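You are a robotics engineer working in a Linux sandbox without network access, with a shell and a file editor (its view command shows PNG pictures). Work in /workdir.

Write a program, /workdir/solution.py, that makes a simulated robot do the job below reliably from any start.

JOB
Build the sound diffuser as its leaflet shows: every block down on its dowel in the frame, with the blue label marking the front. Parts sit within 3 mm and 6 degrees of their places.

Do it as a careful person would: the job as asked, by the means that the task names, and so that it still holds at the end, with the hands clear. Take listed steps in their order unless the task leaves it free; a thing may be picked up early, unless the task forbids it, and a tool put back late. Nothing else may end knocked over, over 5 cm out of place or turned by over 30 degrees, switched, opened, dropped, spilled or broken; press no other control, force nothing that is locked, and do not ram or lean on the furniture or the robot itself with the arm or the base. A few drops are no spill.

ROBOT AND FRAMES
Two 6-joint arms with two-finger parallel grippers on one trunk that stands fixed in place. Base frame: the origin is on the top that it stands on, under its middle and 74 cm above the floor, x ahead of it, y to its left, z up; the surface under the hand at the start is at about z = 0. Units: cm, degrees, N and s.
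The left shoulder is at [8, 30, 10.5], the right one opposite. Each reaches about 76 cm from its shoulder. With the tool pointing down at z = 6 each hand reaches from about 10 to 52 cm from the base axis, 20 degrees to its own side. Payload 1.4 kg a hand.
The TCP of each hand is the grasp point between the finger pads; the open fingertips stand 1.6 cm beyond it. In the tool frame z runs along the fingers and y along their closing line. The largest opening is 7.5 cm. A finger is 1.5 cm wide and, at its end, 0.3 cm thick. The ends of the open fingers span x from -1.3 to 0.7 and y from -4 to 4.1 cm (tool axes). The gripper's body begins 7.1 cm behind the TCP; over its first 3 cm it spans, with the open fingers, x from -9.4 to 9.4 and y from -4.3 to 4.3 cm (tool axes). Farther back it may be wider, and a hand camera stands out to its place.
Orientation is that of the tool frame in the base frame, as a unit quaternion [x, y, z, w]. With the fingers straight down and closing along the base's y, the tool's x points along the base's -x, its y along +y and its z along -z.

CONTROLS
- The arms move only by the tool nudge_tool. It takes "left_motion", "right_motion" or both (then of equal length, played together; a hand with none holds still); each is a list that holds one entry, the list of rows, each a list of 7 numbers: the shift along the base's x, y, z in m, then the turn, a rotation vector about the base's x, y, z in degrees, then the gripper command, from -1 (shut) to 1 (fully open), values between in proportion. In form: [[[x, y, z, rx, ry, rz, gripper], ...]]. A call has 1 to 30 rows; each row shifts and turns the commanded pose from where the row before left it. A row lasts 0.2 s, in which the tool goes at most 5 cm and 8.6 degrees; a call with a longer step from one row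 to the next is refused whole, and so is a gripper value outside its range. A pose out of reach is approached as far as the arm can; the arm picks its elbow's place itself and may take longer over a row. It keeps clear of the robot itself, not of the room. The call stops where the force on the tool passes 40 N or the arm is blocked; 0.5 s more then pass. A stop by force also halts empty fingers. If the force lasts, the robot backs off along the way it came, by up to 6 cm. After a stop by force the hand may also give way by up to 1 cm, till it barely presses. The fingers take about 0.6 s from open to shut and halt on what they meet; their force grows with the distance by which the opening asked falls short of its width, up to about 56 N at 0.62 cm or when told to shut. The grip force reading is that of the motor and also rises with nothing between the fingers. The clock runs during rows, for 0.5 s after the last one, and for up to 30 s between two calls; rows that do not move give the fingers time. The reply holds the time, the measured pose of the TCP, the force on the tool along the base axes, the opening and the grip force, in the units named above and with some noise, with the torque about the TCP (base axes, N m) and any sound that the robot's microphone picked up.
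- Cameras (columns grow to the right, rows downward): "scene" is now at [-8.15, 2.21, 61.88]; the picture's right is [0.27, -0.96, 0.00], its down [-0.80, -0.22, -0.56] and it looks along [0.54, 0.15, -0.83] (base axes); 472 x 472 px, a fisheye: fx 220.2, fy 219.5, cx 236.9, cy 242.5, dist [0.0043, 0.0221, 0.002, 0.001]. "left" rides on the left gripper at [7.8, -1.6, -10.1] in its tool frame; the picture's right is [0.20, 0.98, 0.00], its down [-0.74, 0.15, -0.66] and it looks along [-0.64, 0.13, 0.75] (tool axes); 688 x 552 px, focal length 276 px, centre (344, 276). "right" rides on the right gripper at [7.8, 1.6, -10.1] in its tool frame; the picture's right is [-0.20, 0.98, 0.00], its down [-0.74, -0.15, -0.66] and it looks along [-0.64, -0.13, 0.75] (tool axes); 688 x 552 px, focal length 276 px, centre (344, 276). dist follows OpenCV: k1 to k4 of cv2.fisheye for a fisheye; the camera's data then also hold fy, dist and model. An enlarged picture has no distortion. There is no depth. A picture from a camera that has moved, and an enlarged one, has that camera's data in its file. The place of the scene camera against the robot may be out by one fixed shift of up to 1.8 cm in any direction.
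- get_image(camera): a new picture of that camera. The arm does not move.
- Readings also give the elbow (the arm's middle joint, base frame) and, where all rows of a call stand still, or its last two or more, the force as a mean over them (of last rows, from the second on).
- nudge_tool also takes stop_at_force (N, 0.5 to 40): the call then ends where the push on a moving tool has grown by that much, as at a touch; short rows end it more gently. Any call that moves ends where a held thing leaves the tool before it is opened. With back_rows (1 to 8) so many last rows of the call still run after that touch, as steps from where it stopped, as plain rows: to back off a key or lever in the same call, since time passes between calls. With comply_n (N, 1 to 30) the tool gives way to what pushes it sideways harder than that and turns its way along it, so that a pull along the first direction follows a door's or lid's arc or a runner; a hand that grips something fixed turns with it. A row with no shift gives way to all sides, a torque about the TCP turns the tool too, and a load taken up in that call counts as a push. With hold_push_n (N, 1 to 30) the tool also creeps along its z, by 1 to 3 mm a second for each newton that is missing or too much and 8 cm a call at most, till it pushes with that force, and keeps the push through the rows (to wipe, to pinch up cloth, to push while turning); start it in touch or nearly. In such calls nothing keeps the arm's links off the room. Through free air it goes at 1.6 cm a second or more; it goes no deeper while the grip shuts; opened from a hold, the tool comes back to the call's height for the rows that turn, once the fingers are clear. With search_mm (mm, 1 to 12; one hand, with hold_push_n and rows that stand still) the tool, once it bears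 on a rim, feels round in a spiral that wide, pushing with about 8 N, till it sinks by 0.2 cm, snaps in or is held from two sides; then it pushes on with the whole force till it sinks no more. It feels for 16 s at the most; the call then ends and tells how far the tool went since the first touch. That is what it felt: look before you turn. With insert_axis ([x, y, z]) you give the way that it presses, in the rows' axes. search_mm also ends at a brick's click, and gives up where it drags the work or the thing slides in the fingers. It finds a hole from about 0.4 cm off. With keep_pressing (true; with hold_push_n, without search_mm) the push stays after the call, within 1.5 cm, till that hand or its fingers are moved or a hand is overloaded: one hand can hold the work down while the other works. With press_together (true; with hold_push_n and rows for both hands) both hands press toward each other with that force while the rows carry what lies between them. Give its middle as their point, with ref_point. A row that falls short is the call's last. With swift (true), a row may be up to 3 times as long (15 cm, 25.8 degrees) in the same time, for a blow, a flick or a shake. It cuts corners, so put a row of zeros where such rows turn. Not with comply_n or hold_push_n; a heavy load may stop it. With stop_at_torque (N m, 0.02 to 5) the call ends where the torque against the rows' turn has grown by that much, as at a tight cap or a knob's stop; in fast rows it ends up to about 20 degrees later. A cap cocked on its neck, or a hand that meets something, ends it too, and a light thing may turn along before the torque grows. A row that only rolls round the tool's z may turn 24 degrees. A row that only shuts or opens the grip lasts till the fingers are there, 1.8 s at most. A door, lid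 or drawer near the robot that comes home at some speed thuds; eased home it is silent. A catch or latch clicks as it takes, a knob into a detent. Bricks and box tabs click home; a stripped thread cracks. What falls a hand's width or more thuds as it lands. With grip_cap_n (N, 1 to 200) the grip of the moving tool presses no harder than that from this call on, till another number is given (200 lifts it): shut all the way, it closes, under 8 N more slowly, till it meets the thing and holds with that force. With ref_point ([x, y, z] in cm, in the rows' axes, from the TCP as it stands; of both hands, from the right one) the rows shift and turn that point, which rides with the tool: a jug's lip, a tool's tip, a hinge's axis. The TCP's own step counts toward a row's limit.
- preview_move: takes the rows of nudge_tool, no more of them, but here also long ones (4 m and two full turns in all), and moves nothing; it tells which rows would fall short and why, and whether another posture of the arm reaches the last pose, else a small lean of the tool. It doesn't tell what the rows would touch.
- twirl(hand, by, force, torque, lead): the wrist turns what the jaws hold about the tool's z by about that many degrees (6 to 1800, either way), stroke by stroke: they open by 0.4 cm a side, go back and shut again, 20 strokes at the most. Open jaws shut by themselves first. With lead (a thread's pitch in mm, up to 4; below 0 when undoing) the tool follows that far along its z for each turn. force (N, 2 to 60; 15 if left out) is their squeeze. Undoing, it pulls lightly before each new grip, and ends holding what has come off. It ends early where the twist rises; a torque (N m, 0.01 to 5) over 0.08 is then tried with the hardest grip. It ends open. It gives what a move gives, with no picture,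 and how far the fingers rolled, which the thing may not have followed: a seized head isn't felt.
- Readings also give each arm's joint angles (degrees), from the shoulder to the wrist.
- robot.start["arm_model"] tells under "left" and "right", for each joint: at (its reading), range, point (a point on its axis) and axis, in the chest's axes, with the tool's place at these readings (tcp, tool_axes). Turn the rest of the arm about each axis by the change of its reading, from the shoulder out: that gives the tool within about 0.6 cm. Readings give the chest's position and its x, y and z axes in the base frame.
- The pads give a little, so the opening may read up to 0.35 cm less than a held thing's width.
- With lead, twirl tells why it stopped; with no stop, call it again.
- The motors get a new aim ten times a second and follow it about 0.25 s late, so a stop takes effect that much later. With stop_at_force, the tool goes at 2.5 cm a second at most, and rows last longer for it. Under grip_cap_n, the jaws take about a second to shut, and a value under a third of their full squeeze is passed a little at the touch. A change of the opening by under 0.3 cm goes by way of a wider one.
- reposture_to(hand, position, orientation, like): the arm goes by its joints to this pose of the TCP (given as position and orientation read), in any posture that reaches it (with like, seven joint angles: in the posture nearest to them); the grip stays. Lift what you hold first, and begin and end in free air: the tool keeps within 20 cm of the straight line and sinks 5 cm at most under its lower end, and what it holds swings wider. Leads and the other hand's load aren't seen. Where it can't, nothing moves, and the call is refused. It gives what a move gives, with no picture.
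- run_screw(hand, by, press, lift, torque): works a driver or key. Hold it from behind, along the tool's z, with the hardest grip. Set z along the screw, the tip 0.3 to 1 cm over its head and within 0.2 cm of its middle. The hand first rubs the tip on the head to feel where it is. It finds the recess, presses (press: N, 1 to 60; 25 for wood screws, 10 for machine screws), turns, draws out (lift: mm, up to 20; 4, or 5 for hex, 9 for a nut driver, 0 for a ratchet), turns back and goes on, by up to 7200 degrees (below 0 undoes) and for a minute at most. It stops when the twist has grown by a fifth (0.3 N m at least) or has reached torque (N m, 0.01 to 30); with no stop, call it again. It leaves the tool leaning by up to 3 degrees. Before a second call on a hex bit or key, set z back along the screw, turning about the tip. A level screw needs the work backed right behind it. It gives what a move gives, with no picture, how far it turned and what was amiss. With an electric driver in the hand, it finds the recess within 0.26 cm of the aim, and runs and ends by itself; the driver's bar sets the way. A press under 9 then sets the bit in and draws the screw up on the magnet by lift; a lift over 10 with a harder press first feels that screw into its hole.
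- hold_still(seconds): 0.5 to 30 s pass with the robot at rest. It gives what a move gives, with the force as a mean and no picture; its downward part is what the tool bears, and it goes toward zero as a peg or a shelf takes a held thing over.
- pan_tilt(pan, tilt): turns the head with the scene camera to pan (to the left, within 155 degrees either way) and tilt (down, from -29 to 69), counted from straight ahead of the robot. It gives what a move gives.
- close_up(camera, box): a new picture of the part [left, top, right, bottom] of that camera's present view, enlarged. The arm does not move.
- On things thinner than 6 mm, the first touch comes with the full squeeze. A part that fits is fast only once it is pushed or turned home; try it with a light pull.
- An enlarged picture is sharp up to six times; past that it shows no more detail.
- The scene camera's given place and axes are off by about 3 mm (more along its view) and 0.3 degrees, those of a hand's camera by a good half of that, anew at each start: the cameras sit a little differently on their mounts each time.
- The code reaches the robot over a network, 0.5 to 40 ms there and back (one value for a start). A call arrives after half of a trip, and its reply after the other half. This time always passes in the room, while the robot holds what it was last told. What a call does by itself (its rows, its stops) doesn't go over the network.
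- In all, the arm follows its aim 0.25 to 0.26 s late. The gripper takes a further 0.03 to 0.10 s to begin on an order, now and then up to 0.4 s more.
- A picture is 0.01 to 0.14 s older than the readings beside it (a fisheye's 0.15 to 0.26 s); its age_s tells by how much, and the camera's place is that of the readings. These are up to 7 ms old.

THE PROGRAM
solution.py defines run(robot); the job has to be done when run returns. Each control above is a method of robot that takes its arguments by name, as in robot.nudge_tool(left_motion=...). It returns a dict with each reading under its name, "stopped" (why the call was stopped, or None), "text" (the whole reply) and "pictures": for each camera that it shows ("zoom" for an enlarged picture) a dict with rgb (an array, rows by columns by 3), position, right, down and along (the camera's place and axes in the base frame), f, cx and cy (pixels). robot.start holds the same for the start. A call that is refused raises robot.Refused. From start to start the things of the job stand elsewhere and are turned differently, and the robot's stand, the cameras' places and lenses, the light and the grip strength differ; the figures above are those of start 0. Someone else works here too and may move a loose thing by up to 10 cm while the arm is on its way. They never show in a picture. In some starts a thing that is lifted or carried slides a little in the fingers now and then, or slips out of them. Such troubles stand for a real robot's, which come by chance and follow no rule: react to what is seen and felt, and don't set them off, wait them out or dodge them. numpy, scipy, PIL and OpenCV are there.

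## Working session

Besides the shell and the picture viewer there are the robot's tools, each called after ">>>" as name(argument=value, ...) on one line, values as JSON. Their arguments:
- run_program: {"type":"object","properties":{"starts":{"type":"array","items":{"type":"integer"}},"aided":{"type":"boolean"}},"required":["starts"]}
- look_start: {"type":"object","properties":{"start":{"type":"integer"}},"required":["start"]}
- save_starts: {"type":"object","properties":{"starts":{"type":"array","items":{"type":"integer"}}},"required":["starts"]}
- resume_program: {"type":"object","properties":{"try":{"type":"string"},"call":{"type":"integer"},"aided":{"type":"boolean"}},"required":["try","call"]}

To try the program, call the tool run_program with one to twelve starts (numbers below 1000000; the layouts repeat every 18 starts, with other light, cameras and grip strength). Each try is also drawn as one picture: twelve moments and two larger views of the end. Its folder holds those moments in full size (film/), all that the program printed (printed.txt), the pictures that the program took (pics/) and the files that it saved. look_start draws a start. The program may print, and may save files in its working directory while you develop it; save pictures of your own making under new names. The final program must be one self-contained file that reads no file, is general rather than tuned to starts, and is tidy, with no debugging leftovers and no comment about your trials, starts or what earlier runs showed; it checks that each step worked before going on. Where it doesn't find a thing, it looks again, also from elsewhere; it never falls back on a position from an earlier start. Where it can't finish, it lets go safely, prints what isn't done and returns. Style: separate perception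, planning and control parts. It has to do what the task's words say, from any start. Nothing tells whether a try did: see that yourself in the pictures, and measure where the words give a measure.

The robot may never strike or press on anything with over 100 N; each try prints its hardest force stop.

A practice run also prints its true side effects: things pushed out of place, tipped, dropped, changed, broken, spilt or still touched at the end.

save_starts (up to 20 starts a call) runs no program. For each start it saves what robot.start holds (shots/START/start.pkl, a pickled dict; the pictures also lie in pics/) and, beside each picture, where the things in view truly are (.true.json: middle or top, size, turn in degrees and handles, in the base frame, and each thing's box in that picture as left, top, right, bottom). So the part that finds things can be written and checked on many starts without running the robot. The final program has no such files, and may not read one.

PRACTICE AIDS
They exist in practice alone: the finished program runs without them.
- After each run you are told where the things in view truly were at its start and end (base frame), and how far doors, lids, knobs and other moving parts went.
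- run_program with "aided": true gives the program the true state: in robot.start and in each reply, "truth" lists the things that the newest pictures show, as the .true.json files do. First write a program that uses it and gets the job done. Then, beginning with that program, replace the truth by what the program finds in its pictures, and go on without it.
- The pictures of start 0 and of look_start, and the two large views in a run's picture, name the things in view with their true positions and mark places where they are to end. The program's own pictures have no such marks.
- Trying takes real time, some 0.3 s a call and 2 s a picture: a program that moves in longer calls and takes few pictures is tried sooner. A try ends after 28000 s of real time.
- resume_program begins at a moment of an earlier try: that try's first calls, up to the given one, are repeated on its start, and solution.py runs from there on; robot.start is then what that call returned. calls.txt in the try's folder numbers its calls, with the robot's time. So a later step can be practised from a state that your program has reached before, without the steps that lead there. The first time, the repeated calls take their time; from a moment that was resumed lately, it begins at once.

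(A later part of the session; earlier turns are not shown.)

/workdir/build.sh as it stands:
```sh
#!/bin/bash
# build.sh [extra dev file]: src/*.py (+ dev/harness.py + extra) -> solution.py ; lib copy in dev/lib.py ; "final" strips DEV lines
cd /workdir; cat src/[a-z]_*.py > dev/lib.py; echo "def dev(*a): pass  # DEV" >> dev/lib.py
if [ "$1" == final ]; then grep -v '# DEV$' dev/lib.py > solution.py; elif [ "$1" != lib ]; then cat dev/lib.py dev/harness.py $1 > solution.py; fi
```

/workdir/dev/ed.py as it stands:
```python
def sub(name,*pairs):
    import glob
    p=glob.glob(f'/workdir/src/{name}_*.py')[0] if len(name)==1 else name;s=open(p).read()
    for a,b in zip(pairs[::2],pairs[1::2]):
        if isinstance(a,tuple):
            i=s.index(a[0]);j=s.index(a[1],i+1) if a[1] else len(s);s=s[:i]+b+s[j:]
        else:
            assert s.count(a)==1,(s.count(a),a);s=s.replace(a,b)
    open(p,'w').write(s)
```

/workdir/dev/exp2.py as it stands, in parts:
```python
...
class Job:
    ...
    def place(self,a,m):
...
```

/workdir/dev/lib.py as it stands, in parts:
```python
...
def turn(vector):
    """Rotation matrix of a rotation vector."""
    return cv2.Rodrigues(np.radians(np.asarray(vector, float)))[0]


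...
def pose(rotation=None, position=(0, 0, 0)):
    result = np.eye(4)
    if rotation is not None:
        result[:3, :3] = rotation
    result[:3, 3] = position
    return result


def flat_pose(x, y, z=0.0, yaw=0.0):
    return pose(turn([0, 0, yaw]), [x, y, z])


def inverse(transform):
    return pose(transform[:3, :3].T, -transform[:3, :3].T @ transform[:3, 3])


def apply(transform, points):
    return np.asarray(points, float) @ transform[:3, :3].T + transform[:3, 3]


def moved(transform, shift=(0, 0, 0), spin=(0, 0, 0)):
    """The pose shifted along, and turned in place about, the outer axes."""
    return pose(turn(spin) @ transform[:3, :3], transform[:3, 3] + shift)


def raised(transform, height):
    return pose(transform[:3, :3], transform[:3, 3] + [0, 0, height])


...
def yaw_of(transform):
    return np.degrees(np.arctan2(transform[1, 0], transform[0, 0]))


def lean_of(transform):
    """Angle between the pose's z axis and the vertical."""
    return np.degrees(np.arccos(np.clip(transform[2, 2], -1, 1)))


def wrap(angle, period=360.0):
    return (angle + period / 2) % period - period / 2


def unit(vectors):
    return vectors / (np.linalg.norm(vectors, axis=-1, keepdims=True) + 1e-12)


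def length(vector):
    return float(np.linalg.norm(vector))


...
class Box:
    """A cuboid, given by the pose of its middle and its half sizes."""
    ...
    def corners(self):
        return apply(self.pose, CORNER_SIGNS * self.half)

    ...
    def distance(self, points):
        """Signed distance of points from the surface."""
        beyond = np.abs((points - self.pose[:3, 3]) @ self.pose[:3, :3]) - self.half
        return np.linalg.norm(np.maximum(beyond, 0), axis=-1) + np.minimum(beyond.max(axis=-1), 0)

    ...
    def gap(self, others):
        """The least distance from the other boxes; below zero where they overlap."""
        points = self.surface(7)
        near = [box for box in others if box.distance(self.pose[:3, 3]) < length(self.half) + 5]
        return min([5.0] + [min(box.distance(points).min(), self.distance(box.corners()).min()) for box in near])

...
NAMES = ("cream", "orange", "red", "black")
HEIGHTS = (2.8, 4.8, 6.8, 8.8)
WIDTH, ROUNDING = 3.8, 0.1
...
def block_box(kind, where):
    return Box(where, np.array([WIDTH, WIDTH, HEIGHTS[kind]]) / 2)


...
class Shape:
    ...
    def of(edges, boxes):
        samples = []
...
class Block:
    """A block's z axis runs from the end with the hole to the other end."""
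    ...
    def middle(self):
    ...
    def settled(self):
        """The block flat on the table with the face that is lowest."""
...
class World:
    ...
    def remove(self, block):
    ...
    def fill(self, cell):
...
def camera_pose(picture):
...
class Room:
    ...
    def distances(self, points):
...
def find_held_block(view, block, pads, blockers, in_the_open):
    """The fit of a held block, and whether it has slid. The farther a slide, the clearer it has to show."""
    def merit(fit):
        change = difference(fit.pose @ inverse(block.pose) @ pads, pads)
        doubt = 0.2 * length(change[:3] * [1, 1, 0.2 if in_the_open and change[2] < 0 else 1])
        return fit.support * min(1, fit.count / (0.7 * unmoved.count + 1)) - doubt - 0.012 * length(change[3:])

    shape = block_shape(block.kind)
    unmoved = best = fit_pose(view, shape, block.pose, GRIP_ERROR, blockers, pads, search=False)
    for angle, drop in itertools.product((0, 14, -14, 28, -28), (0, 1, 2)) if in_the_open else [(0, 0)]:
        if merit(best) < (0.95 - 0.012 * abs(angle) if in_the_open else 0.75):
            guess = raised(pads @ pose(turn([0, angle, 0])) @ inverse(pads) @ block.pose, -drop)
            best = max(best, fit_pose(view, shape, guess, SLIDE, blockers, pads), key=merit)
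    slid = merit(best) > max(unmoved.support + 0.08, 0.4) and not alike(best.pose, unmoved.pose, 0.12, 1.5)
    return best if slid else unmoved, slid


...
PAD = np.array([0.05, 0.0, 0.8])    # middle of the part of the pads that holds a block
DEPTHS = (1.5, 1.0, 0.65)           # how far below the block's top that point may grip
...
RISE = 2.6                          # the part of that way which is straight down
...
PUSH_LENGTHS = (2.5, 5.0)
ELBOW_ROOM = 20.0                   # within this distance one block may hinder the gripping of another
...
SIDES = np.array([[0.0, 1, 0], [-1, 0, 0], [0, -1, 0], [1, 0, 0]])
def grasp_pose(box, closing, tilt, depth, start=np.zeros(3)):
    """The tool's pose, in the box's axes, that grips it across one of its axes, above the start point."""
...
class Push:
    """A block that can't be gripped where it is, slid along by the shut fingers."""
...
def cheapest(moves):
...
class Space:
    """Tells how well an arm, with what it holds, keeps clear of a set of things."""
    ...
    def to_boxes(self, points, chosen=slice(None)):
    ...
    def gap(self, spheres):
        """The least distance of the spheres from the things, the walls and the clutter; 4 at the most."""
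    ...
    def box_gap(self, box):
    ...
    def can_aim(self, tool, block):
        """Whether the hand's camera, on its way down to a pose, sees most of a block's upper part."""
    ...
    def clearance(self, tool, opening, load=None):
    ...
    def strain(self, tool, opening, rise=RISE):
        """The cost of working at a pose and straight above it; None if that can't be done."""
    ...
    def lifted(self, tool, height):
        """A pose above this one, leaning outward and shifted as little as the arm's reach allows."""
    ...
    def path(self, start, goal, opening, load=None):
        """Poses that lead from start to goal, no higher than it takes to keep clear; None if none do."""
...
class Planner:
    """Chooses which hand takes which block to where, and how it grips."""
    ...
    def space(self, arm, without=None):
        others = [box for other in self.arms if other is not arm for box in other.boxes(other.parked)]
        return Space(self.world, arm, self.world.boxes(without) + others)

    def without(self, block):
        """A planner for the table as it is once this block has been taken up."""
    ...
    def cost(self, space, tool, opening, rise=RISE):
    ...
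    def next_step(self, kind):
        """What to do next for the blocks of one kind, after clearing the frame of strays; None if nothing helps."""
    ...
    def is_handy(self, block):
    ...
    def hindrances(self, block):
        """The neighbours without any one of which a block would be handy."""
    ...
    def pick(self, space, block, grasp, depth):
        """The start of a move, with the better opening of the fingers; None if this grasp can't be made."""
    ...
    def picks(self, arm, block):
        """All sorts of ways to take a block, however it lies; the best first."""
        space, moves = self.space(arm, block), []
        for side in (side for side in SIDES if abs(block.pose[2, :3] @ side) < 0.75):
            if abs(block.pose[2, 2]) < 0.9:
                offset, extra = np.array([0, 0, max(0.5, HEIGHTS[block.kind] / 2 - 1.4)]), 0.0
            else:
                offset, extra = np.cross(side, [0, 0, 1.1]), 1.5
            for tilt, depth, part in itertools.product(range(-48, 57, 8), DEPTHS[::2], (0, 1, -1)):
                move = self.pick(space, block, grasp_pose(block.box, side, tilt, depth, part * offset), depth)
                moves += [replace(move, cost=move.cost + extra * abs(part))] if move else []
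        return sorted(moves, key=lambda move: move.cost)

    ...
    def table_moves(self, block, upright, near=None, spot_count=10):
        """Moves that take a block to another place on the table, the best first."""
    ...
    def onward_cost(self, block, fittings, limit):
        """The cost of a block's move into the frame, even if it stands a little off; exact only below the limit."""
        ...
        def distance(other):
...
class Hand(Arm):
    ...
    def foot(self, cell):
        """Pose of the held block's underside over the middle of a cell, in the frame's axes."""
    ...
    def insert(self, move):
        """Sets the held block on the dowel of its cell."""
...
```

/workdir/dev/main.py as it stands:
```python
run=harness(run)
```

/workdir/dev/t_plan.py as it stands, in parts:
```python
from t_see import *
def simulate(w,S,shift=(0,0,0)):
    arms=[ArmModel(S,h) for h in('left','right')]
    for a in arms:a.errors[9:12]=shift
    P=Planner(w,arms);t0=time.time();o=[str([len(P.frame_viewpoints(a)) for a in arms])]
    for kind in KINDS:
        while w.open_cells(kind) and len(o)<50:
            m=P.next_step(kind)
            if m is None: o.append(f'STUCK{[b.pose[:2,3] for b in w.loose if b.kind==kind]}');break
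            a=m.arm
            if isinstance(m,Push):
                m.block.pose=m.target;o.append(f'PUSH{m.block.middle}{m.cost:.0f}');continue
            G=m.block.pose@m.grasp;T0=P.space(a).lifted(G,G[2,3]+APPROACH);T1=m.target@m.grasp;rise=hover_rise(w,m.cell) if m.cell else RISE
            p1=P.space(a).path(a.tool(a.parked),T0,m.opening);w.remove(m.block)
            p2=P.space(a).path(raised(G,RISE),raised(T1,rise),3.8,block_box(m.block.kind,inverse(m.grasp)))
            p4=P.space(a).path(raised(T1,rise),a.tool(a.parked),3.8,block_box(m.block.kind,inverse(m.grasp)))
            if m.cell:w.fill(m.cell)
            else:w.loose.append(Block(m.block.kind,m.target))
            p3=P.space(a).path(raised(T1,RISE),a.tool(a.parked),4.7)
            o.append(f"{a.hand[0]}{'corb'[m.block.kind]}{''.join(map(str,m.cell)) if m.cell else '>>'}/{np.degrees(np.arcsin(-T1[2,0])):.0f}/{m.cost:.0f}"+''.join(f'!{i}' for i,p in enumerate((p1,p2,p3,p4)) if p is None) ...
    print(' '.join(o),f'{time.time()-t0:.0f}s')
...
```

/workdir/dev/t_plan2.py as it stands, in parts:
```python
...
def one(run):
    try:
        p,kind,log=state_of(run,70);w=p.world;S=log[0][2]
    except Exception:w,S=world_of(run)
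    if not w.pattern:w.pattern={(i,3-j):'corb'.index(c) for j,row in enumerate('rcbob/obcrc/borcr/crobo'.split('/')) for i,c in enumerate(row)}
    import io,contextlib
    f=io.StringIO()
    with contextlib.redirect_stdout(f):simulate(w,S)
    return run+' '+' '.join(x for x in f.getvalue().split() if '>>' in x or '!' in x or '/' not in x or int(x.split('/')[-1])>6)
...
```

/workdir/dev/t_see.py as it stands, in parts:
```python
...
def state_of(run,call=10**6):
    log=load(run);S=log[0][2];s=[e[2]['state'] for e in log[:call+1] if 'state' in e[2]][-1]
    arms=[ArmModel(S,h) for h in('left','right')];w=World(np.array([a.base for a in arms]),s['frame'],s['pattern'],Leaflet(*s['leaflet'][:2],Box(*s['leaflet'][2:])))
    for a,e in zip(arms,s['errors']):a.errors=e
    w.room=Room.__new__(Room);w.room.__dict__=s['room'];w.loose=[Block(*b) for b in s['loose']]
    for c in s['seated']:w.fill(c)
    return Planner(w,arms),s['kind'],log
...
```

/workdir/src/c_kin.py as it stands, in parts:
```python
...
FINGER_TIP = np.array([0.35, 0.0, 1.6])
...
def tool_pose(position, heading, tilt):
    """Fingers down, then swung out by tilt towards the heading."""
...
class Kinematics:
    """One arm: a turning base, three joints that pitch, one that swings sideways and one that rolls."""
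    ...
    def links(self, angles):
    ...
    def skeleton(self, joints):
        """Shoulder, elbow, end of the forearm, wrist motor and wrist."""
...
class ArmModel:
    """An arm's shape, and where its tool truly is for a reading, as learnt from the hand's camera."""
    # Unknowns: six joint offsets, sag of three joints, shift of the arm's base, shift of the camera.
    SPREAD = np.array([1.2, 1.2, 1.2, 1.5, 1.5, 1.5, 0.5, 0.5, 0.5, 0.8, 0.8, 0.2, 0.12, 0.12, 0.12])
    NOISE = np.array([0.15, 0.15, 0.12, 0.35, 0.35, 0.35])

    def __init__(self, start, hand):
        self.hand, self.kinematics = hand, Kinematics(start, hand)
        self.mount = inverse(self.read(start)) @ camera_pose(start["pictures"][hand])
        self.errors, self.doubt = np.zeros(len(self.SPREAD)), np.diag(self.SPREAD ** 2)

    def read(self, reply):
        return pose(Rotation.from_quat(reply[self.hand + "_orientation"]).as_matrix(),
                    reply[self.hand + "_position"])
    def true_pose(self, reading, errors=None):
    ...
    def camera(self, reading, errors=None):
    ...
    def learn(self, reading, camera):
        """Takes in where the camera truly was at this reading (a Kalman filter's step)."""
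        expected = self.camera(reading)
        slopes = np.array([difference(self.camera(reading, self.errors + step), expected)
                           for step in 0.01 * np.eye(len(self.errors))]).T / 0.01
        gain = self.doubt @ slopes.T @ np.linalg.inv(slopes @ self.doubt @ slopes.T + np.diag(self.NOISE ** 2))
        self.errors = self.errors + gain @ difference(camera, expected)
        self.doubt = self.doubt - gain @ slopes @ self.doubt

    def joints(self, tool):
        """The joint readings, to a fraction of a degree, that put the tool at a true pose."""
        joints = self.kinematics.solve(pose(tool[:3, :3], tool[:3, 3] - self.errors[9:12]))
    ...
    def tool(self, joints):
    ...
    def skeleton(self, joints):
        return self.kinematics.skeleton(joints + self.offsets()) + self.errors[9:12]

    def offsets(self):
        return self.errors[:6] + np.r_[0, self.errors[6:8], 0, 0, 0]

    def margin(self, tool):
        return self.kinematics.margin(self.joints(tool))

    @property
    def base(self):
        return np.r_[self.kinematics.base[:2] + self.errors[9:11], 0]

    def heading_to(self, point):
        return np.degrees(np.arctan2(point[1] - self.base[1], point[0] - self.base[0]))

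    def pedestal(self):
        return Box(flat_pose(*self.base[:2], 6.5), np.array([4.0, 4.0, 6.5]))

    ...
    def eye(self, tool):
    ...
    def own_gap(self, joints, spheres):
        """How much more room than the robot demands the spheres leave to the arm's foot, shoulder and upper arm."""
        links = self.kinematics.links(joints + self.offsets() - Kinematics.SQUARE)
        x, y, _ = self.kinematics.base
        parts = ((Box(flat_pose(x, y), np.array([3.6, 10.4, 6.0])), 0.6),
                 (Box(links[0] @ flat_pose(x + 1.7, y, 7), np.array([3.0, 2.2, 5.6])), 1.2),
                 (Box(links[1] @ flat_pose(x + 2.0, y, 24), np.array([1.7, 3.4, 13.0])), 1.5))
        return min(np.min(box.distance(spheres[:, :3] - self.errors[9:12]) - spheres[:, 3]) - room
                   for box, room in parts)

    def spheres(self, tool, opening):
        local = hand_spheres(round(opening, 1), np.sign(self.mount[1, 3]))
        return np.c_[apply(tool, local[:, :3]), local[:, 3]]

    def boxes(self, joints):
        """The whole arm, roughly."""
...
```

```bash
cd /workdir; cp -r src /tmp/src_018; PYTHONPATH=dev python3 - <<'E'
from ed import sub
sub('d','''        doubt = 0.2 * length(change[:3] * [1, 1, 0.2 if in_the_open and change[2] < 0 else 1])
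        return fit.support * min(1, fit.count / (0.7 * unmoved.count + 1)) - doubt - 0.012 * length(change[3:])
''','''        if in_the_open:
            doubt = length(change[:3] * [0.12, 0.12, 0.04 if change[2] < 0 else 0.12]) + 0.006 * length(change[3:])
        else:
            doubt = 0.2 * length(change[:3]) + 0.022 * length(change[3:])
        return fit.support * min(1, fit.count / (0.7 * unmoved.count + 1)) - doubt
''','(0.95 - 0.012 * abs(angle) if in_the_open','(0.95 - 0.01 * abs(angle) if in_the_open')
sub('c','''    # Unknowns: six joint offsets, sag of three joints, shift of the arm's base, shift of the camera.
''','''    # Unknowns: six joint offsets, sag of three joints, a shift of all readings, a shift of the camera.
''','''        self.hand, self.kinematics = hand, Kinematics(start, hand)
        self.mount = inverse(self.read(start)) @ camera_pose(start["pictures"][hand])
        self.errors, self.doubt = np.zeros(len(self.SPREAD)), np.diag(self.SPREAD ** 2)
''','''        self.hand, self.kinematics = hand, Kinematics(start, hand)
        self.home = self.read(start)
        self.mount = inverse(self.home) @ camera_pose(start["pictures"][hand])
        self.errors, self.doubt = np.zeros(len(self.SPREAD)), np.diag(self.SPREAD ** 2)
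        self.shift = np.zeros(3)    # of the whole robot, as the head's camera places things
''','''        self.doubt = self.doubt - gain @ slopes @ self.doubt
''','''        self.doubt = self.doubt - gain @ slopes @ self.doubt
        # In the home posture the fingertips are read nearly right, so what is off there is the head's camera.
        self.shift = (self.true_pose(self.home) - self.home)[:3, 3] * [1, 1, 0]
''','''        return np.r_[self.kinematics.base[:2] + self.errors[9:11], 0]''','''        return self.kinematics.base * [1, 1, 0] + self.shift''',
'''    @property
    def parked(self):''','''    def foot(self):
        """The space around the base plate and the pedestal that the robot keeps its hands out of."""
        return Box(flat_pose(*self.base), np.array([4.2, 11.0, 6.6]))

    @property
    def parked(self):''',
('        x, y, _ = self.kinematics.base\n        parts = ((Box','    def spheres(self'),'''        x, y, _ = self.kinematics.base
        shoulder = Box(moved(links[0] @ flat_pose(x + 1.7, y, 7), self.shift), np.array([3.0, 2.2, 5.6]))
        upper_arm = Box(moved(links[1] @ flat_pose(x + 2.0, y, 24), self.shift), np.array([1.7, 3.4, 13.0]))
        return min(np.min(box.distance(spheres[:, :3]) - spheres[:, 3]) - room
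                   for box, room in ((self.foot(), 0.0), (shoulder, 1.1), (upper_arm, 1.5)))

''')
sub('e','''        others = [box for other in self.arms if other is not arm for box in other.boxes(other.parked)]
        return Space(self.world, arm, self.world.boxes(without) + others)
''','''        other = next(other for other in self.arms if other is not arm)
        return Space(self.world, arm, self.world.boxes(without) + other.boxes(other.parked) + other.kept_clear())
''','range(-48, 57, 8)','range(-44, 61, 8)')
sub('c','''    def foot(self):
        """The space around the base plate and the pedestal that the robot keeps its hands out of."""
        return Box(flat_pose(*self.base), np.array([4.2, 11.0, 6.6]))
''','''    def foot(self):
        """The space above the base plate, which the robot keeps both hands out of."""
        return Box(flat_pose(*self.base), np.array([4.2, 11.0, 6.6]))

    def kept_clear(self):
        """The space around the parked arm's base that the robot keeps the other hand out of."""
        return [self.foot(), Box(flat_pose(*self.base, self.parked[0]) @ flat_pose(2, 0, 10.5), np.array([4.2, 6, 4.2]))]
''')
E
./build.sh lib; cat > /tmp/t18.py <<'E'
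import sys,glob;sys.path.insert(0,'dev')
from t_see import *
for run in sorted(glob.glob('runs/01[678]_*'),key=lambda r:int(r.split('start')[1])%18):
  P,k,log=state_of(run,90)
  for a in P.arms:
    for b in list(P.world.loose):
      if length((b.middle-a.base)[:2])<12.5:
        w=replace(P.world,loose=[b]);Q=Planner(w,P.arms)
        def d(m):
            T=b.pose@m.grasp;j=m.arm.joints(T)
            return f'{m.cost:.1f} t{180-lean_of(T):.0f} own{m.arm.own_gap(j,m.arm.spheres(T,m.opening)):.1f} op{m.opening} '+str(apply(m.grasp,PAD).round(1))
        print(run[5:],int(run.split('start')[1])%18,NAMES[b.kind],(b.middle-a.base)[:2].round(1),round(yaw_of(b.pose)),*[(len(M),d(M[0])) if M else 0 for M in (Q.picks(x,b) for x in sorted(P.arms,key=lambda x:x is not a))])
E
python3 /tmp/t18.py
```

```text
016_start2 2 red [8.6 1.6] 25 0 0
017_start110 2 red [7.9 1.7] 25 0 0
018_start128 2 red [8.5 3. ] 25 (1, '4.6 t28 own0.1 op6.0 [1.1 0.  1.9]') 0
016_start6 6 black [8.1 3.6] 39 0 0
018_start114 6 black [8.9 4.5] 47 (4, '3.5 t12 own0.5 op6.0 [1.1 0.  2.9]') 0
018_start133 7 cream [7.5 6.2] 45 (3, '2.5 t28 own0.4 op6.0 [ 1.1  0.  -0.1]') 0
017_start115 7 cream [7.4 6.4] 46 (4, '2.5 t28 own0.5 op6.0 [ 1.1  0.  -0.1]') 0
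017_start116 8 black [11.1  2.7] 14 (40, '3.3 t12 own0.1 op5.0 [ 0.  -0.   2.9]') 0
017_start116 8 red [6.2 9.7] 30 (4, '3.0 t28 own0.1 op6.0 [-0.   0.   1.9]') 0
017_start118 10 red [ 6.2 -7.5] 8 (17, '2.0 t28 own0.4 op5.0 [0.  0.  1.9]') 0
016_start11 11 red [9.3 2.5] 37 (14, '1.6 t36 own0.6 op6.0 [-0.   0.   1.9]') 0
016_start29 11 black [10.7 -4.4] 8 (76, '0.7 t12 own0.9 op6.0 [0.  0.  2.9]') (5, '2.5 t60 own25.0 op6.0 [ 0.  -1.1  2.9]')
016_start29 11 red [8.4 3.1] 37 (8, '2.2 t36 own0.2 op6.0 [-0.   0.   1.9]') 0
018_start119 11 red [9.5 3.5] 34 (22, '1.3 t28 own0.6 op6.0 [-0.   0.   1.9]') 0
018_start119 11 black [11.8 -3.9] 8 (94, '0.7 t4 own1.4 op6.0 [0.  0.  2.9]') (7, '1.5 t60 own25.9 op6.0 [ 0.  -0.   2.9]')
018_start156 12 black [10.3 -4.2] 46 (15, '2.2 t12 own0.2 op6.0 [0.  0.  2.9]') (9, '1.5 t60 own22.4 op6.0 [ 0.  -0.   2.9]')
018_start156 12 cream [8.  5.3] 25 (1, '4.2 t36 own0.5 op6.0 [1.1 0.  0.7]') 0
017_start102 12 cream [9.6 5.5] 25 (9, '1.3 t28 own0.4 op6.0 [ 0.   0.  -0.1]') 0
017_start120 12 black [10.4 -5. ] 46 (17, '2.3 t12 own0.2 op6.0 [0.  0.  2.9]') (9, '1.3 t60 own21.8 op6.0 [0.  0.  2.9]')
017_start120 12 cream [8.4 4.9] 25 (1, '4.3 t36 own0.6 op6.0 [1.1 0.  0.7]') 0
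016_start12 12 black [11.4 -4.9] 46 (50, '1.3 t4 own0.8 op6.0 [0.  0.  2.9]') (10, '1.3 t60 own22.3 op6.0 [0.  0.  2.9]')
018_start138 12 black [10.4 -4.6] 46 (19, '2.1 t12 own0.2 op6.0 [0.  0.  2.9]') (9, '1.4 t60 own22.0 op6.0 [ 0.  -0.   2.9]')
018_start138 12 cream [8.1 5.2] 25 (1, '4.1 t36 own0.5 op6.0 [1.1 0.  0.7]') 0
017_start103 13 black [11.2  1.9] 20 (41, '1.7 t12 own0.2 op6.0 [-0.   0.   2.9]') (1, '6.6 t60 own24.2 op5.0 [ 0.  -1.1  3.7]')
017_start103 13 red [7.8 8.5] 86 (73, '1.4 t28 own0.4 op6.0 [0.  0.  1.9]') 0
016_start31 13 black [11.6  3.2] 20 (91, '1.3 t12 own0.8 op6.0 [0.  0.  2.9]') (7, '2.4 t60 own25.6 op5.0 [ 0.  -0.   2.9]')
016_start14 14 cream [8.9 7.2] 19 (15, '1.0 t20 own0.4 op6.0 [ 0.   0.  -0.1]') 0
018_start122 14 cream [7.1 6.8] 20 (4, '1.8 t36 own0.6 op6.0 [-0.   0.   0.7]') 0
017_start105 15 red [  6.3 -10.4] 68 (48, '0.5 t4 own1.6 op6.0 [ 0.  -0.   1.9]') (11, '1.8 t44 own19.3 op6.0 [ 0.  -0.   1.9]')
017_start107 17 cream [8.  1.7] -2 (1, '3.3 t36 own0.5 op6.0 [1.1 0.  0.7]') 0
018_start125 17 cream [8.6 3.5] -1 (4, '1.8 t36 own0.5 op6.0 [0.  0.  0.7]') 0
018_start143 17 cream [6.9 1.6] -1 0 0
016_start35 17 cream [8.6 2.8] -1 (4, '2.0 t36 own0.3 op6.0 [0.  0.  0.7]') 0
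```

```bash
cd /workdir; sed -i "s/for a,e in zip(arms,s\['errors'\]):a.errors=e/for a,e in zip(arms,s['errors']):a.errors=e;a.shift=(a.true_pose(a.home)-a.home)[:3,3]*[1,1,0]/" dev/t_see.py; python3 /tmp/t18.py | cut -c1-100
```

```text
016_start2 2 red [8.8 2.3] 25 (1, '4.3 t28 own0.2 op6.0 [1.1 0.  1.9]') 0
017_start110 2 red [8.4 2.3] 25 0 0
018_start128 2 red [8.6 2.3] 25 (1, '5.2 t28 own0.1 op6.0 [1.1 0.  1.9]') 0
017_start112 4 red [10.  -7.2] 34 (65, '0.9 t12 own1.1 op6.0 [0.  0.  1.9]') (23, '0.7 t52 own24.0 o
016_start6 6 black [8.7 4.6] 39 (1, '4.5 t12 own0.1 op6.0 [1.1 0.  2.9]') 0
018_start114 6 black [8.7 4.4] 47 (3, '3.9 t12 own0.2 op6.0 [1.1 0.  2.9]') 0
018_start133 7 cream [7.5 6.1] 45 (3, '2.5 t28 own0.4 op6.0 [ 1.1  0.  -0.1]') 0
017_start115 7 cream [7.2 5.8] 46 (4, '3.5 t36 own0.1 op5.0 [-0.   0.   0.7]') 0
017_start116 8 black [12.   2.9] 14 (76, '1.7 t12 own0.5 op6.0 [0.  0.  2.9]') (9, '2.3 t60 own25.0 
017_start116 8 red [7.1 9.9] 30 (11, '1.6 t20 own0.3 op6.0 [-0.   0.   1.9]') 0
017_start118 10 red [ 7.  -8.6] 8 (32, '0.9 t12 own0.8 op6.0 [0.  0.  1.9]') 0
016_start11 11 red [9.7 2.6] 37 (28, '1.3 t28 own0.6 op6.0 [-0.   0.   1.9]') 0
016_start29 11 red [9.7 2.8] 37 (34, '1.2 t28 own0.6 op6.0 [-0.   0.   1.9]') 0
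018_start119 11 red [9.7 2.4] 34 (29, '1.4 t28 own0.4 op6.0 [-0.   0.   1.9]') 0
018_start156 12 black [11.1 -4.2] 46 (29, '1.5 t4 own0.5 op6.0 [0.  0.  2.9]') (9, '1.4 t60 own22.8 
018_start156 12 cream [8.7 5.3] 25 (4, '2.6 t36 own0.4 op6.0 [-0.   0.   0.7]') 0
017_start102 12 black [11.2 -4. ] 46 (33, '1.4 t4 own0.6 op6.0 [0.  0.  2.9]') (9, '1.5 t60 own22.9 
017_start102 12 cream [8.7 5.5] 25 (4, '2.5 t36 own0.4 op6.0 [-0.   0.   0.7]') 0
017_start120 12 black [11.  -4.1] 46 (25, '1.6 t4 own0.5 op6.0 [0.  0.  2.9]') (9, '1.4 t60 own23.1 
017_start120 12 cream [9.  5.8] 25 (6, '2.5 t36 own0.8 op6.0 [0.  0.  0.7]') 0
016_start12 12 black [11.3 -4. ] 46 (34, '1.3 t4 own0.7 op6.0 [0.  0.  2.9]') (10, '1.4 t60 own23.0 
018_start138 12 black [11.2 -3.9] 46 (29, '1.4 t4 own0.6 op6.0 [0.  0.  2.9]') (9, '1.4 t60 own23.0 
018_start138 12 cream [8.9 5.9] 25 (4, '2.3 t36 own0.8 op6.0 [0.  0.  0.7]') 0
017_start103 13 black [11.8  2.6] 20 (95, '1.2 t12 own1.0 op6.0 [-0.   0.   2.9]') (7, '2.7 t60 own2
017_start103 13 red [8.4 9.1] 86 (89, '0.7 t4 own1.0 op6.0 [0.  0.  1.9]') 0
016_start31 13 red [8.6 8.8] -4 (84, '0.8 t4 own0.5 op6.0 [-0.   0.   1.9]') 0
016_start31 13 black [12.   2.3] 20 (90, '1.2 t12 own1.0 op6.0 [0.  0.  2.9]') (7, '2.4 t60 own24.3 
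016_start14 14 cream [8.5 7.1] 19 (14, '1.0 t28 own1.1 op6.0 [ 0.   0.  -0.1]') 0
018_start122 14 cream [8.4 6.9] 20 (12, '1.0 t28 own0.9 op6.0 [ 0.   0.  -0.1]') 0
017_start107 17 cream [7.6 2.7] -2 (1, '3.7 t36 own0.2 op6.0 [1.1 0.  0.7]') 0
018_start125 17 cream [7.9 2.8] -1 (1, '3.4 t36 own0.4 op6.0 [1.1 0.  0.7]') 0
018_start143 17 cream [7.5 2.6] -1 (1, '4.0 t36 own0.2 op6.0 [1.1 0.  0.7]') 0
016_start35 17 cream [8.  2.6] -1 (1, '3.4 t36 own0.5 op6.0 [1.1 0.  0.7]') 0
```

```bash
cd /workdir; PYTHONPATH=dev python3 - <<'E'
from ed import sub
sub('e',('            if abs(block.pose[2, 2]) < 0.9:\n                offset, extra','        return sorted(moves, key=lambda move: move.cost)\n\n    def free_spots'),'''            if abs(block.pose[2, 2]) < 0.9:
                axis, offsets, extra = np.eye(3)[2], [max(0.5, HEIGHTS[block.kind] / 2 - 1.4)], 0.0
            else:
                axis, offsets, extra = np.cross(side, [0, 0, 1]), [1.1, 1.5], 1.2
            for tilt, depth, offset in itertools.product(range(-44, 61, 8), DEPTHS[::2],
                                                         np.r_[0, offsets, np.negative(offsets)]):
                move = self.pick(space, block, grasp_pose(block.box, side, tilt, depth, offset * axis), depth)
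                moves += [replace(move, cost=move.cost + extra * offset ** 2)] if move else []
''',('    def push(self, block):','    def move_aside'),'''    def roominess(self, box):
        """Grows with the room that a block has from the other things and the arms' feet, and with ease of reach."""
        return (min(self.space(self.arms[0]).box_gap(box), self.space(self.arms[1]).box_gap(box), 2)
                + box.gap([arm.foot() for arm in self.arms])
                - min(abs(length(box.pose[:3, 3] - arm.base) - 30) for arm in self.arms))

    def pushes(self, arm, block, along, way):
        """The ways in which one arm can push a block by this much in this direction."""
        space, box = self.space(arm, block), block.box
        gaps = [space.box_gap(Box(moved(box.pose, part * way * along), box.half)) for part in (0, 0.5, 1)]
        if min(gaps[1:]) < min(gaps[0] - 0.2, 0.5):
            return
        height = 1.0 if block.on_table else block.middle[2]
        tip = np.r_[block.middle[:2], height] - (np.max((block.middle - box.corners()) @ along) + 1.1) * along
        for swivel, tilt, lean in itertools.product(range(-90, 91, 45), (-35, -20, 0, 20), (5, 25)):
            rotation = (turn(lean * np.cross(along, [0, 0, 1])) @ tool_pose(tip, arm.heading_to(tip), tilt)[:3, :3]
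                        @ turn([0, 0, swivel]))
            start = pose(rotation, tip - rotation @ FINGER_TIP)
            hand = arm.spheres(start, 0.0)
            to_block = box.distance(hand[:, :3])
            if to_block.min() < 0.5 or hand[to_block.argmin(), 2] > height + 2:
                continue
            tools = [moved(start, part * (way + to_block.min()) * along) for part in (0, 0.5, 1)]
            costs = [self.cost(space, tool, 0.0) for tool in tools]
            if None not in costs and space.can_aim(start, block):
                yield Push(arm, block, start, tools[-1], moved(block.pose, way * along), float(np.mean(costs)))

    def push(self, block):
        """A push that brings a block to a roomier place. The squarer it meets a face, the less the block veers."""
        after, options = self.without(block), []
        normal = unit(block.pose[:3, np.abs(block.pose[2, :3]).argmin()] * [1, 1, 0])
        for angle, way in itertools.product(np.arange(0, 360, 22.5), PUSH_LENGTHS):
            along, skew = turn([0, 0, angle]) @ normal, abs(wrap(angle, 90))
            gain = after.roominess(Box(moved(block.pose, way * along), block.box.half)) - after.roominess(block.box)
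            for arm in self.arms if gain > 0.2 else ():
                options += [replace(push, cost=push.cost + 9 - gain * (1 - skew / 60))
                            for push in self.pushes(arm, block, along, way)]
        return cheapest(options)

''')
sub('c','''        return [self.foot(), Box(flat_pose(*self.base, self.parked[0]) @ flat_pose(2, 0, 10.5), np.array([4.2, 6, 4.2]))]
''','''        shoulder = flat_pose(*self.base, self.parked[0]) @ flat_pose(2, 0, 10.5)
        return [self.foot(), Box(shoulder, np.array([4.2, 6.0, 4.2]))]
''')
E
./build.sh lib; python3 /tmp/t18.py | cut -c1-100 | grep -E " (2|6|7|17) (red|black|cream)"; cat > /tmp/t19.py <<'E'
import sys,glob;sys.path.insert(0,'dev')
from t_see import *
P,k,log=state_of('runs/018_start143',244);a=P.arms[1]
for kind,x,y,yaw in ((0,7.5,2.6,0),(0,6.5,1,0),(0,6.5,-7,10),(0,7,0,40),(0,2,-9,0),(3,7.5,1,20),(2,6,6,30),(0,3,8,20)):
    b=Block(kind,flat_pose(*(a.base+[x,y,HEIGHTS[kind]/2]),yaw));w=replace(P.world,loose=[b]);Q=Planner(w,P.arms);o=[];t0=time.time()
    for i in range(5):
        m=Q.next_step(kind)
        if m is None:o.append('STUCK');break
        o.append(f'{type(m).__name__} {m.arm.hand} {m.cost:.1f} {(m.target[:3,3]-a.base)[:2].round(1)}')
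        if not isinstance(m,Push):break
        b.pose=m.target
    print(kind,x,y,yaw,o,round(time.time()-t0))
E
python3 /tmp/t19.py
```

```text
016_start2 2 red [8.8 2.3] 25 (2, '4.2 t28 own0.2 op6.0 [1.1 0.  1.9]') 0
017_start110 2 red [8.4 2.3] 25 (1, '5.5 t28 own0.2 op6.0 [1.5 0.  1.9]') 0
018_start128 2 red [8.6 2.3] 25 (2, '5.1 t28 own0.1 op6.0 [1.1 0.  1.9]') 0
016_start6 6 black [8.7 4.6] 39 (3, '4.4 t12 own0.1 op6.0 [1.1 0.  2.9]') 0
018_start114 6 black [8.7 4.4] 47 (7, '3.8 t12 own0.2 op6.0 [1.1 0.  2.9]') 0
018_start133 7 cream [7.5 6.1] 45 (5, '2.4 t28 own0.4 op6.0 [ 1.1  0.  -0.1]') 0
017_start115 7 cream [7.2 5.8] 46 (6, '3.5 t36 own0.1 op5.0 [-0.   0.   0.7]') 0
017_start107 17 cream [7.6 2.7] -2 (2, '3.6 t36 own0.2 op6.0 [1.1 0.  0.7]') 0
018_start125 17 cream [7.9 2.8] -1 (2, '3.4 t36 own0.4 op6.0 [1.1 0.  0.7]') 0
018_start143 17 cream [7.5 2.6] -1 (2, '3.9 t36 own0.2 op6.0 [1.1 0.  0.7]') 0
016_start35 17 cream [8.  2.6] -1 (2, '3.3 t36 own0.5 op6.0 [1.1 0.  0.7]') 0
0 7.5 2.6 0 ['Move right 5.2 [12.6 13. ]'] 1
0 6.5 1 0 ['STUCK'] 4
0 6.5 -7 10 ['Push right 8.7 [  5.4 -11.9]', 'Move right 2.2 [12.6 13. ]'] 4
0 7 0 40 ['Push right 9.7 [7.4 5. ]', 'Move right 4.6 [12.6 13. ]'] 5
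0 2 -9 0 ['STUCK'] 3
3 7.5 1 20 ['Push right 4.1 [ 9.2 -3.7]', 'Move right 5.4 [19.9 24.5]'] 4
2 6 6 30 ['Move right 5.3 [10.6 15. ]'] 3
0 3 8 20 ['STUCK'] 5
```

```bash
cd /workdir; python3 - <<'E'
import re
s=open('dev/t_plan.py').read()
s=s.replace("def simulate(w,S,shift=(0,0,0)):\n    arms=[ArmModel(S,h) for h in('left','right')]\n    for a in arms:a.errors[9:12]=shift\n","def simulate(w,S,arms=None):\n    arms=arms or [ArmModel(S,h) for h in('left','right')]\n")
open('dev/t_plan.py','w').write(s)
s=open('dev/t_plan2.py').read().replace("simulate(w,S)","simulate(w,S,p.arms)")
open('dev/t_plan2.py','w').write(s)
E
time python3 dev/t_plan2.py runs/017_* runs/018_*
```

```text
runs/017_start102 [4, 4] rc22/35/7 lc>>/-28/4 ro>>/20/3 rr>>/36/2 lb>>/-4/2 23s
runs/017_start103 [4, 4] 19s
runs/017_start105 [4, 4] rc00/-10/8 19s
runs/017_start107 [4, 4] lc>>/-4/3 rb>>/12/2 lb>>/20/1 rc>>/-36/7 41s
runs/017_start108 [4, 4] rc42/30/8 rr>>/12/1 19s
runs/017_start109 [4, 4] rc>>/28/5!1 25s
runs/017_start110 [4, 4] rc>>/-4/3 ro>>/12/4 lr>>/-28/6 26s
runs/017_start112 [4, 4] rc>>/20/3 ro>>/44/5 24s
runs/017_start115 [4, 4] lc>>/-28/5 23s
runs/017_start116 [4, 4] lc00/-5/7 lr10/-15/8 rr>>/36/2 21s
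runs/017_start118 [4, 4] rc>>/12/3 rr10/40/7 lr>>/-4/2 27s
runs/017_start120 [4, 4] rc22/35/7 lc>>/-28/4 ro>>/20/3 rr>>/20/2 lb>>/-4/2 26s
runs/018_start111 [4, 4] rc>>/-4/2 25s
runs/018_start113 [4, 4] rc>>/-4/2 rr21/35/8 23s
runs/018_start114 [4, 2] lc00/10/7 lb>>/-12/5 21s
runs/018_start117 [4, 4] rc>>/-20/2 lo11/35/8 rr>>/20/2 23s
runs/018_start119 [4, 4] lr>>/-28/2 28s
runs/018_start122 [4, 4] rb>>/12/1 rc>>/-28/2 ro11/20/7 36s
runs/018_start125 [4, 4] rb>>/12/1 PUSH[ 14.68 -21.53 1.39]7 rc>>/-4/2 37s
runs/018_start128 [4, 4] rc>>/-4/4 ro11/30/8 lr>>/-28/6 27s
runs/018_start133 [4, 4] lc>>/-28/4 lb12/35/7 23s
runs/018_start138 [4, 4] rc22/35/7 lc>>/-28/4 ro>>/20/3 rr>>/20/2 lb>>/-4/2 26s
runs/018_start143 [4, 4] rb>>/12/2 PUSH[ 13. -23.35 1.4 ]7 rc>>/4/4 38s
runs/018_start156 [4, 4] rc22/35/7 lc>>/-28/4 ro>>/20/3 rr>>/20/2 lb>>/-4/2 24s
real	5m14.394s
user	10m23.199s
sys	0m0.219s
```

```bash
cd /workdir; cat > /tmp/t20.py <<'E'
import sys,glob;sys.path.insert(0,'dev')
from t_see import *
P,k,log=state_of('runs/018_start143',220);a=P.arms[1];b=[b for b in P.world.loose if b.kind==0][0]
print([(NAMES[o.kind],(o.middle-a.base)[:2].round(1)) for o in P.world.loose if length(o.middle-b.middle)<30])
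print(P.picks(a,b),P.hindrances(b))
side=max(SIDES,key=lambda s:(b.pose[:3,:3]@s)[1]);T=b.pose@grasp_pose(b.box,side,-36,.65,np.cross(side,[0,0,1.1]))
sp=P.space(a,b);j=a.joints(T);S=a.spheres(T,6);print(sp.clearance(T,6),sp.gap(S),a.skeleton(j)-a.base,sp.to_boxes(S[:,:3]).min(1).round(1),[d.min() for d in P.world.room.distances(S[:,:3])])
P,k,log=state_of('runs/017_start109',70);w=P.world
while 1:
    m=P.next_step(0);w.remove(m.block)
    if not m.cell:break
    w.fill(m.cell)
a=m.arm;G=m.block.pose@m.grasp;T1=m.target@m.grasp;sp=P.space(a);L=block_box(0,inverse(m.grasp));print(G[:3,3],T1[:3,3],a.joints(G),a.joints(T1),[sp.clearance(raised(t,h),3.8,L) for t in(G,T1) for h in(RISE,5,8)])
E
python3 /tmp/t20.py; grep -E "STEP|SETB" runs/017_start109/dev.txt | head -7
```

```text
[('black', array([ 8.7, 19. ])), ('orange', array([37. ,  4.4])), ('black', array([31.9, 16.7])), ('orange', array([18.3, 16. ])), ('cream', array([7.5, 2.6])), ('black', array([26. , -3.2]))]
[] [Block(kind=3, pose=array([[  0.  ,  -1.  ,  -0.  ,  31.39],
       [  1.  ,   0.  ,   0.  , -34.11],
       [ -0.  ,  -0.  ,   1.  ,   4.37],
       [  0.  ,   0.  ,   0.  ,   1.  ]]), ends_known=True)]
-0.6045742704848598 1.5907314992736028 [[ 2.72  0.11 10.53]
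 [ 8.01  0.86 36.39]
 [26.76  2.8  19.64]
 [26.89  2.82 10.42]
 [22.46  2.36 13.63]] [12.4 23.5 29.4 12.3 12.3 19.3 20.4 22.7 18.2  8.9 31.5 12.8 40.4 11.6 53.4  5.9 19.9 39.5 37.4 44.2 43.8 19.5 39.4  2.5 48.5 42.3 48.  60.4 60.8 58.3 55.2 41.5 47.1 25.3 22.6] [np.float32(34.49381), np.float64(7.5)]
[ 35.32 -12.25   2.87] [15.67  8.    2.88] [ 27.49   8.35 117.68  36.61  66.89 -57.36] [ 83.69  26.44  92.83  55.33 118.25  80.08] [1.2524660242675747, 1.449315988458108, 1.449421004434529, 2.6000000000057595, 2.85, 2.85]
46 STEP Move left cream [19.59 34.71  1.4 ] 0 (3, 1) cost 2.2 tilt 10 z 2.6
79 STEP Move left cream [40.29 37.6   1.39] 0 (1, 3) cost 3.0 tilt 20 z 2.6
111 STEP Move right cream [ 31.33 -23.44   1.4 ] 0 (4, 2) cost 3.1 tilt 15 z 2.9
148 STEP Move right cream [ 35.34 -11.92   1.39] 0 (2, 2) cost 6.6 tilt 30 z 2.9
190 STEP Move right cream [ 16.8  -22.07   1.39] 0 None cost 1.8 tilt 0 z 2.1
217 STEP Move left cream [16.14  1.39  1.4 ] 0 (0, 0) cost 4.8 tilt 0 z 2.9
251 STEP Move left orange [35.51 27.46  2.39] 0 (2, 0) cost 1.7 tilt 10 z 4.1
```

```bash
cd /workdir; cat >> /tmp/t20.py <<'E'
s,g=raised(G,RISE),raised(T1,RISE)
for height in (0,11,20,27):
    stops=[a.joints(t) for t in (s,sp.lifted(s,height),sp.lifted(g,height),g)]
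    poses=[a.tool(j) for x,y in zip(stops,stops[1:]) for j in np.linspace(x,y,10)[1:]];c=[sp.clearance(t,3.8,L) for t in poses];t=poses[np.argmin(c)];S=a.spheres(t,3.8)
    print(height,np.round(c,1),t[:3,3],sp.gap(S),sp.to_boxes(a.skeleton(a.joints(t))).min(1).argmin(),len(sp.boxes),[d.min() for d in w.room.distances(a.skeleton(a.joints(t)))])
print(w.leaflet.box,w.frame[:3,3])
E
python3 /tmp/t20.py | tail -9
```

```text
[ 35.32 -12.25   2.87] [15.67  8.    2.88] [ 27.49   8.35 117.68  36.61  66.89 -57.36] [ 83.69  26.44  92.83  55.33 118.25  80.08] [1.2524660242675747, 1.449315988458108, 1.449421004434529, 2.6000000000057595, 2.85, 2.85]
0 [ 1.3  1.3  1.3  1.3  1.3  1.3  1.3  1.3  1.3 -0.  -1.3 -0.7  0.7 -0.6 -0.5  1.2  0.5  2.6  2.6  2.6  2.6  2.6  2.6  2.6  2.6  2.6  2.6] [31.38 -8.17  5.31] -1.3255528992372416 11 35 [np.float32(26.600008), np.float64(13.816341718416483)]
11 [ 1.4  1.4  1.4  1.4  1.4  1.4  1.4  1.4  1.4  0.1 -0.4  1.1  3.1  3.7  3.7  3.   0.5  2.9  2.9  2.9  3.   3.   3.   3.   2.9  2.9  2.6] [31.38 -8.17 10.87] 0.3853612799739249 11 35 [np.float32(26.600008), np.float64(13.816341718416483)]
20 [ 1.3  1.2  1.1  1.1  2.   3.5  3.7  3.7  3.7  3.7  3.7  3.7  3.7  3.7  3.7  2.5 -0.4  1.6  2.   2.1  2.3  2.5  2.7  2.9  3.   3.   2.6] [17.97  5.35 19.64] -0.40988134348010696 34 35 [np.float32(26.600008), np.float64(13.816341718416483)]
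27 [ 1.1  1.   1.3  3.4  3.7  3.7  3.7  3.7  3.7  3.7  3.7  3.7  3.7  3.7  3.7  1.8 -1.  -0.1  0.9  1.3  1.6  1.8  2.   2.3  2.6  3.   2.6] [17.83  4.9  26.39] -0.9764438422521429 34 35 [np.float32(26.600008), np.float64(13.816341718416483)]
Box(pose=array([[-0.12,  0.5 , -0.86, 62.35],
       [-0.99, -0.05,  0.11,  6.12],
       [ 0.01,  0.87,  0.5 ,  9.91],
       [ 0.  ,  0.  ,  0.  ,  1.  ]]), half=array([22.05, 16.  ,  5.  ])) [34.37 10.61  0.  ]
```

```bash
cd /workdir; PYTHONPATH=dev python3 - <<'E'
from ed import sub
sub('e','''ELBOW_ROOM = 20.0                   # within this distance one block may hinder the gripping of another
''','''ELBOW_ROOM = 20.0                   # a block that is moved out of another's way goes at least this far from it
''','''        hindrances = [other for block in awkward for other in self.hindrances(block)]
        step = self.move_aside(hindrances, blocks, ELBOW_ROOM) or step
''','''        step = next(filter(None, map(self.make_way, awkward)), step)
''','if not self.is_handy(block)]','if not self.handy_pick(block)]',
('    def is_handy(self','    # ---- from the table into the frame'),'''    def handy_pick(self, block):
        """The best way to take a standing block, if it is an easy one."""
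        return cheapest(move for arm in self.arms if block.upright for move in self.picks(arm, block) if move.cost < 6)

    def has_way(self, move):
        """Whether the block, once it is lifted, can be carried to its place on the table."""
        start, goal = (raised(where @ move.grasp, RISE) for where in (move.block.pose, move.target))
        return bool(self.space(move.arm, move.block).path(start, goal, WIDTH,
                                                          block_box(move.block.kind, inverse(move.grasp))))

''','''            for move in self.table_moves(block, True, near)[::2]:
                onward = after.onward_cost(Block(block.kind, move.target).settled(), fittings, worth)
                if onward < worth:
''','''            moves = self.table_moves(block, True, near)
            for move in moves[::2]:
                extra = max(0, move.cost - moves[0].cost - 3)
                onward = extra + after.onward_cost(Block(block.kind, move.target).settled(), fittings, worth - extra)
                if onward < worth and self.has_way(move):
''','''    def move_aside(self''','''    def make_way(self, block):
        """A move that takes away the one neighbour which keeps a block from being handy."""
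        neighbours = sorted(self.without(block).world.loose, key=lambda other: length(other.middle - block.middle))
        for other in neighbours[:5]:
            pick = self.without(other).handy_pick(block)
            for move in self.table_moves(other, True) if pick else ():
                space = Space(self.world, pick.arm, [Box(move.target, other.box.half + 3)])
                if space.strain(block.pose @ pick.grasp, pick.opening) and self.has_way(move):
                    return move
        return None

    def move_aside(self''','''                if distance(Block(other.kind, move.target)) > reach:''','''                if distance(Block(other.kind, move.target)) > reach and self.has_way(move):''')
E
./build.sh lib; time python3 dev/t_plan2.py runs/017_start{102,105,107,109,110,112,115,116,118} runs/018_start{111,113,114,117,119,122,125,128,143}
```

```text
runs/017_start102 [4, 4] rc22/35/7 lc>>/-28/4 ro>>/20/3 rr>>/36/2 lb>>/-4/2 26s
runs/017_start105 [4, 4] rc00/-10/8 20s
runs/017_start107 [4, 4] lc>>/-4/3 rb>>/12/2 lb>>/20/1 rc>>/-36/7 45s
runs/017_start109 [4, 4] rc>>/-20/5 28s
runs/017_start110 [4, 4] rc>>/-4/3 ro>>/12/4 lr>>/-28/6 28s
runs/017_start112 [4, 4] rc>>/20/3 ro>>/44/5 24s
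runs/017_start115 [4, 4] lc>>/-28/5 23s
runs/017_start116 [4, 4] lc00/-5/7 lr10/-15/8 rr>>/36/2 21s
runs/017_start118 [4, 4] rc>>/12/3 rr10/40/7 lr>>/-4/2 26s
runs/018_start111 [4, 4] rc>>/-4/2 23s
runs/018_start113 [4, 4] rc>>/-4/2 rr21/35/8 22s
runs/018_start114 [4, 2] lc00/10/7 lb>>/-12/5 20s
runs/018_start117 [4, 4] rc>>/-20/2 lo11/35/8 rr>>/20/2 22s
runs/018_start119 [4, 4] lr>>/-28/2 26s
runs/018_start122 [4, 4] rb>>/12/1 rc>>/-28/2 ro11/20/7 33s
runs/018_start125 [4, 4] rb>>/12/2 lb>>/20/1 rc>>/-36/6 33s
runs/018_start128 [4, 4] rc>>/-4/4 ro11/30/8 lr>>/-28/6 25s
runs/018_start143 [4, 4] rb>>/12/2 lb>>/20/1 rc>>/-36/7 39s
real	4m11.477s
user	8m2.121s
sys	0m0.152s
```

```bash
cd /workdir; ./build.sh dev/main.py
```

```text
(no output)
```

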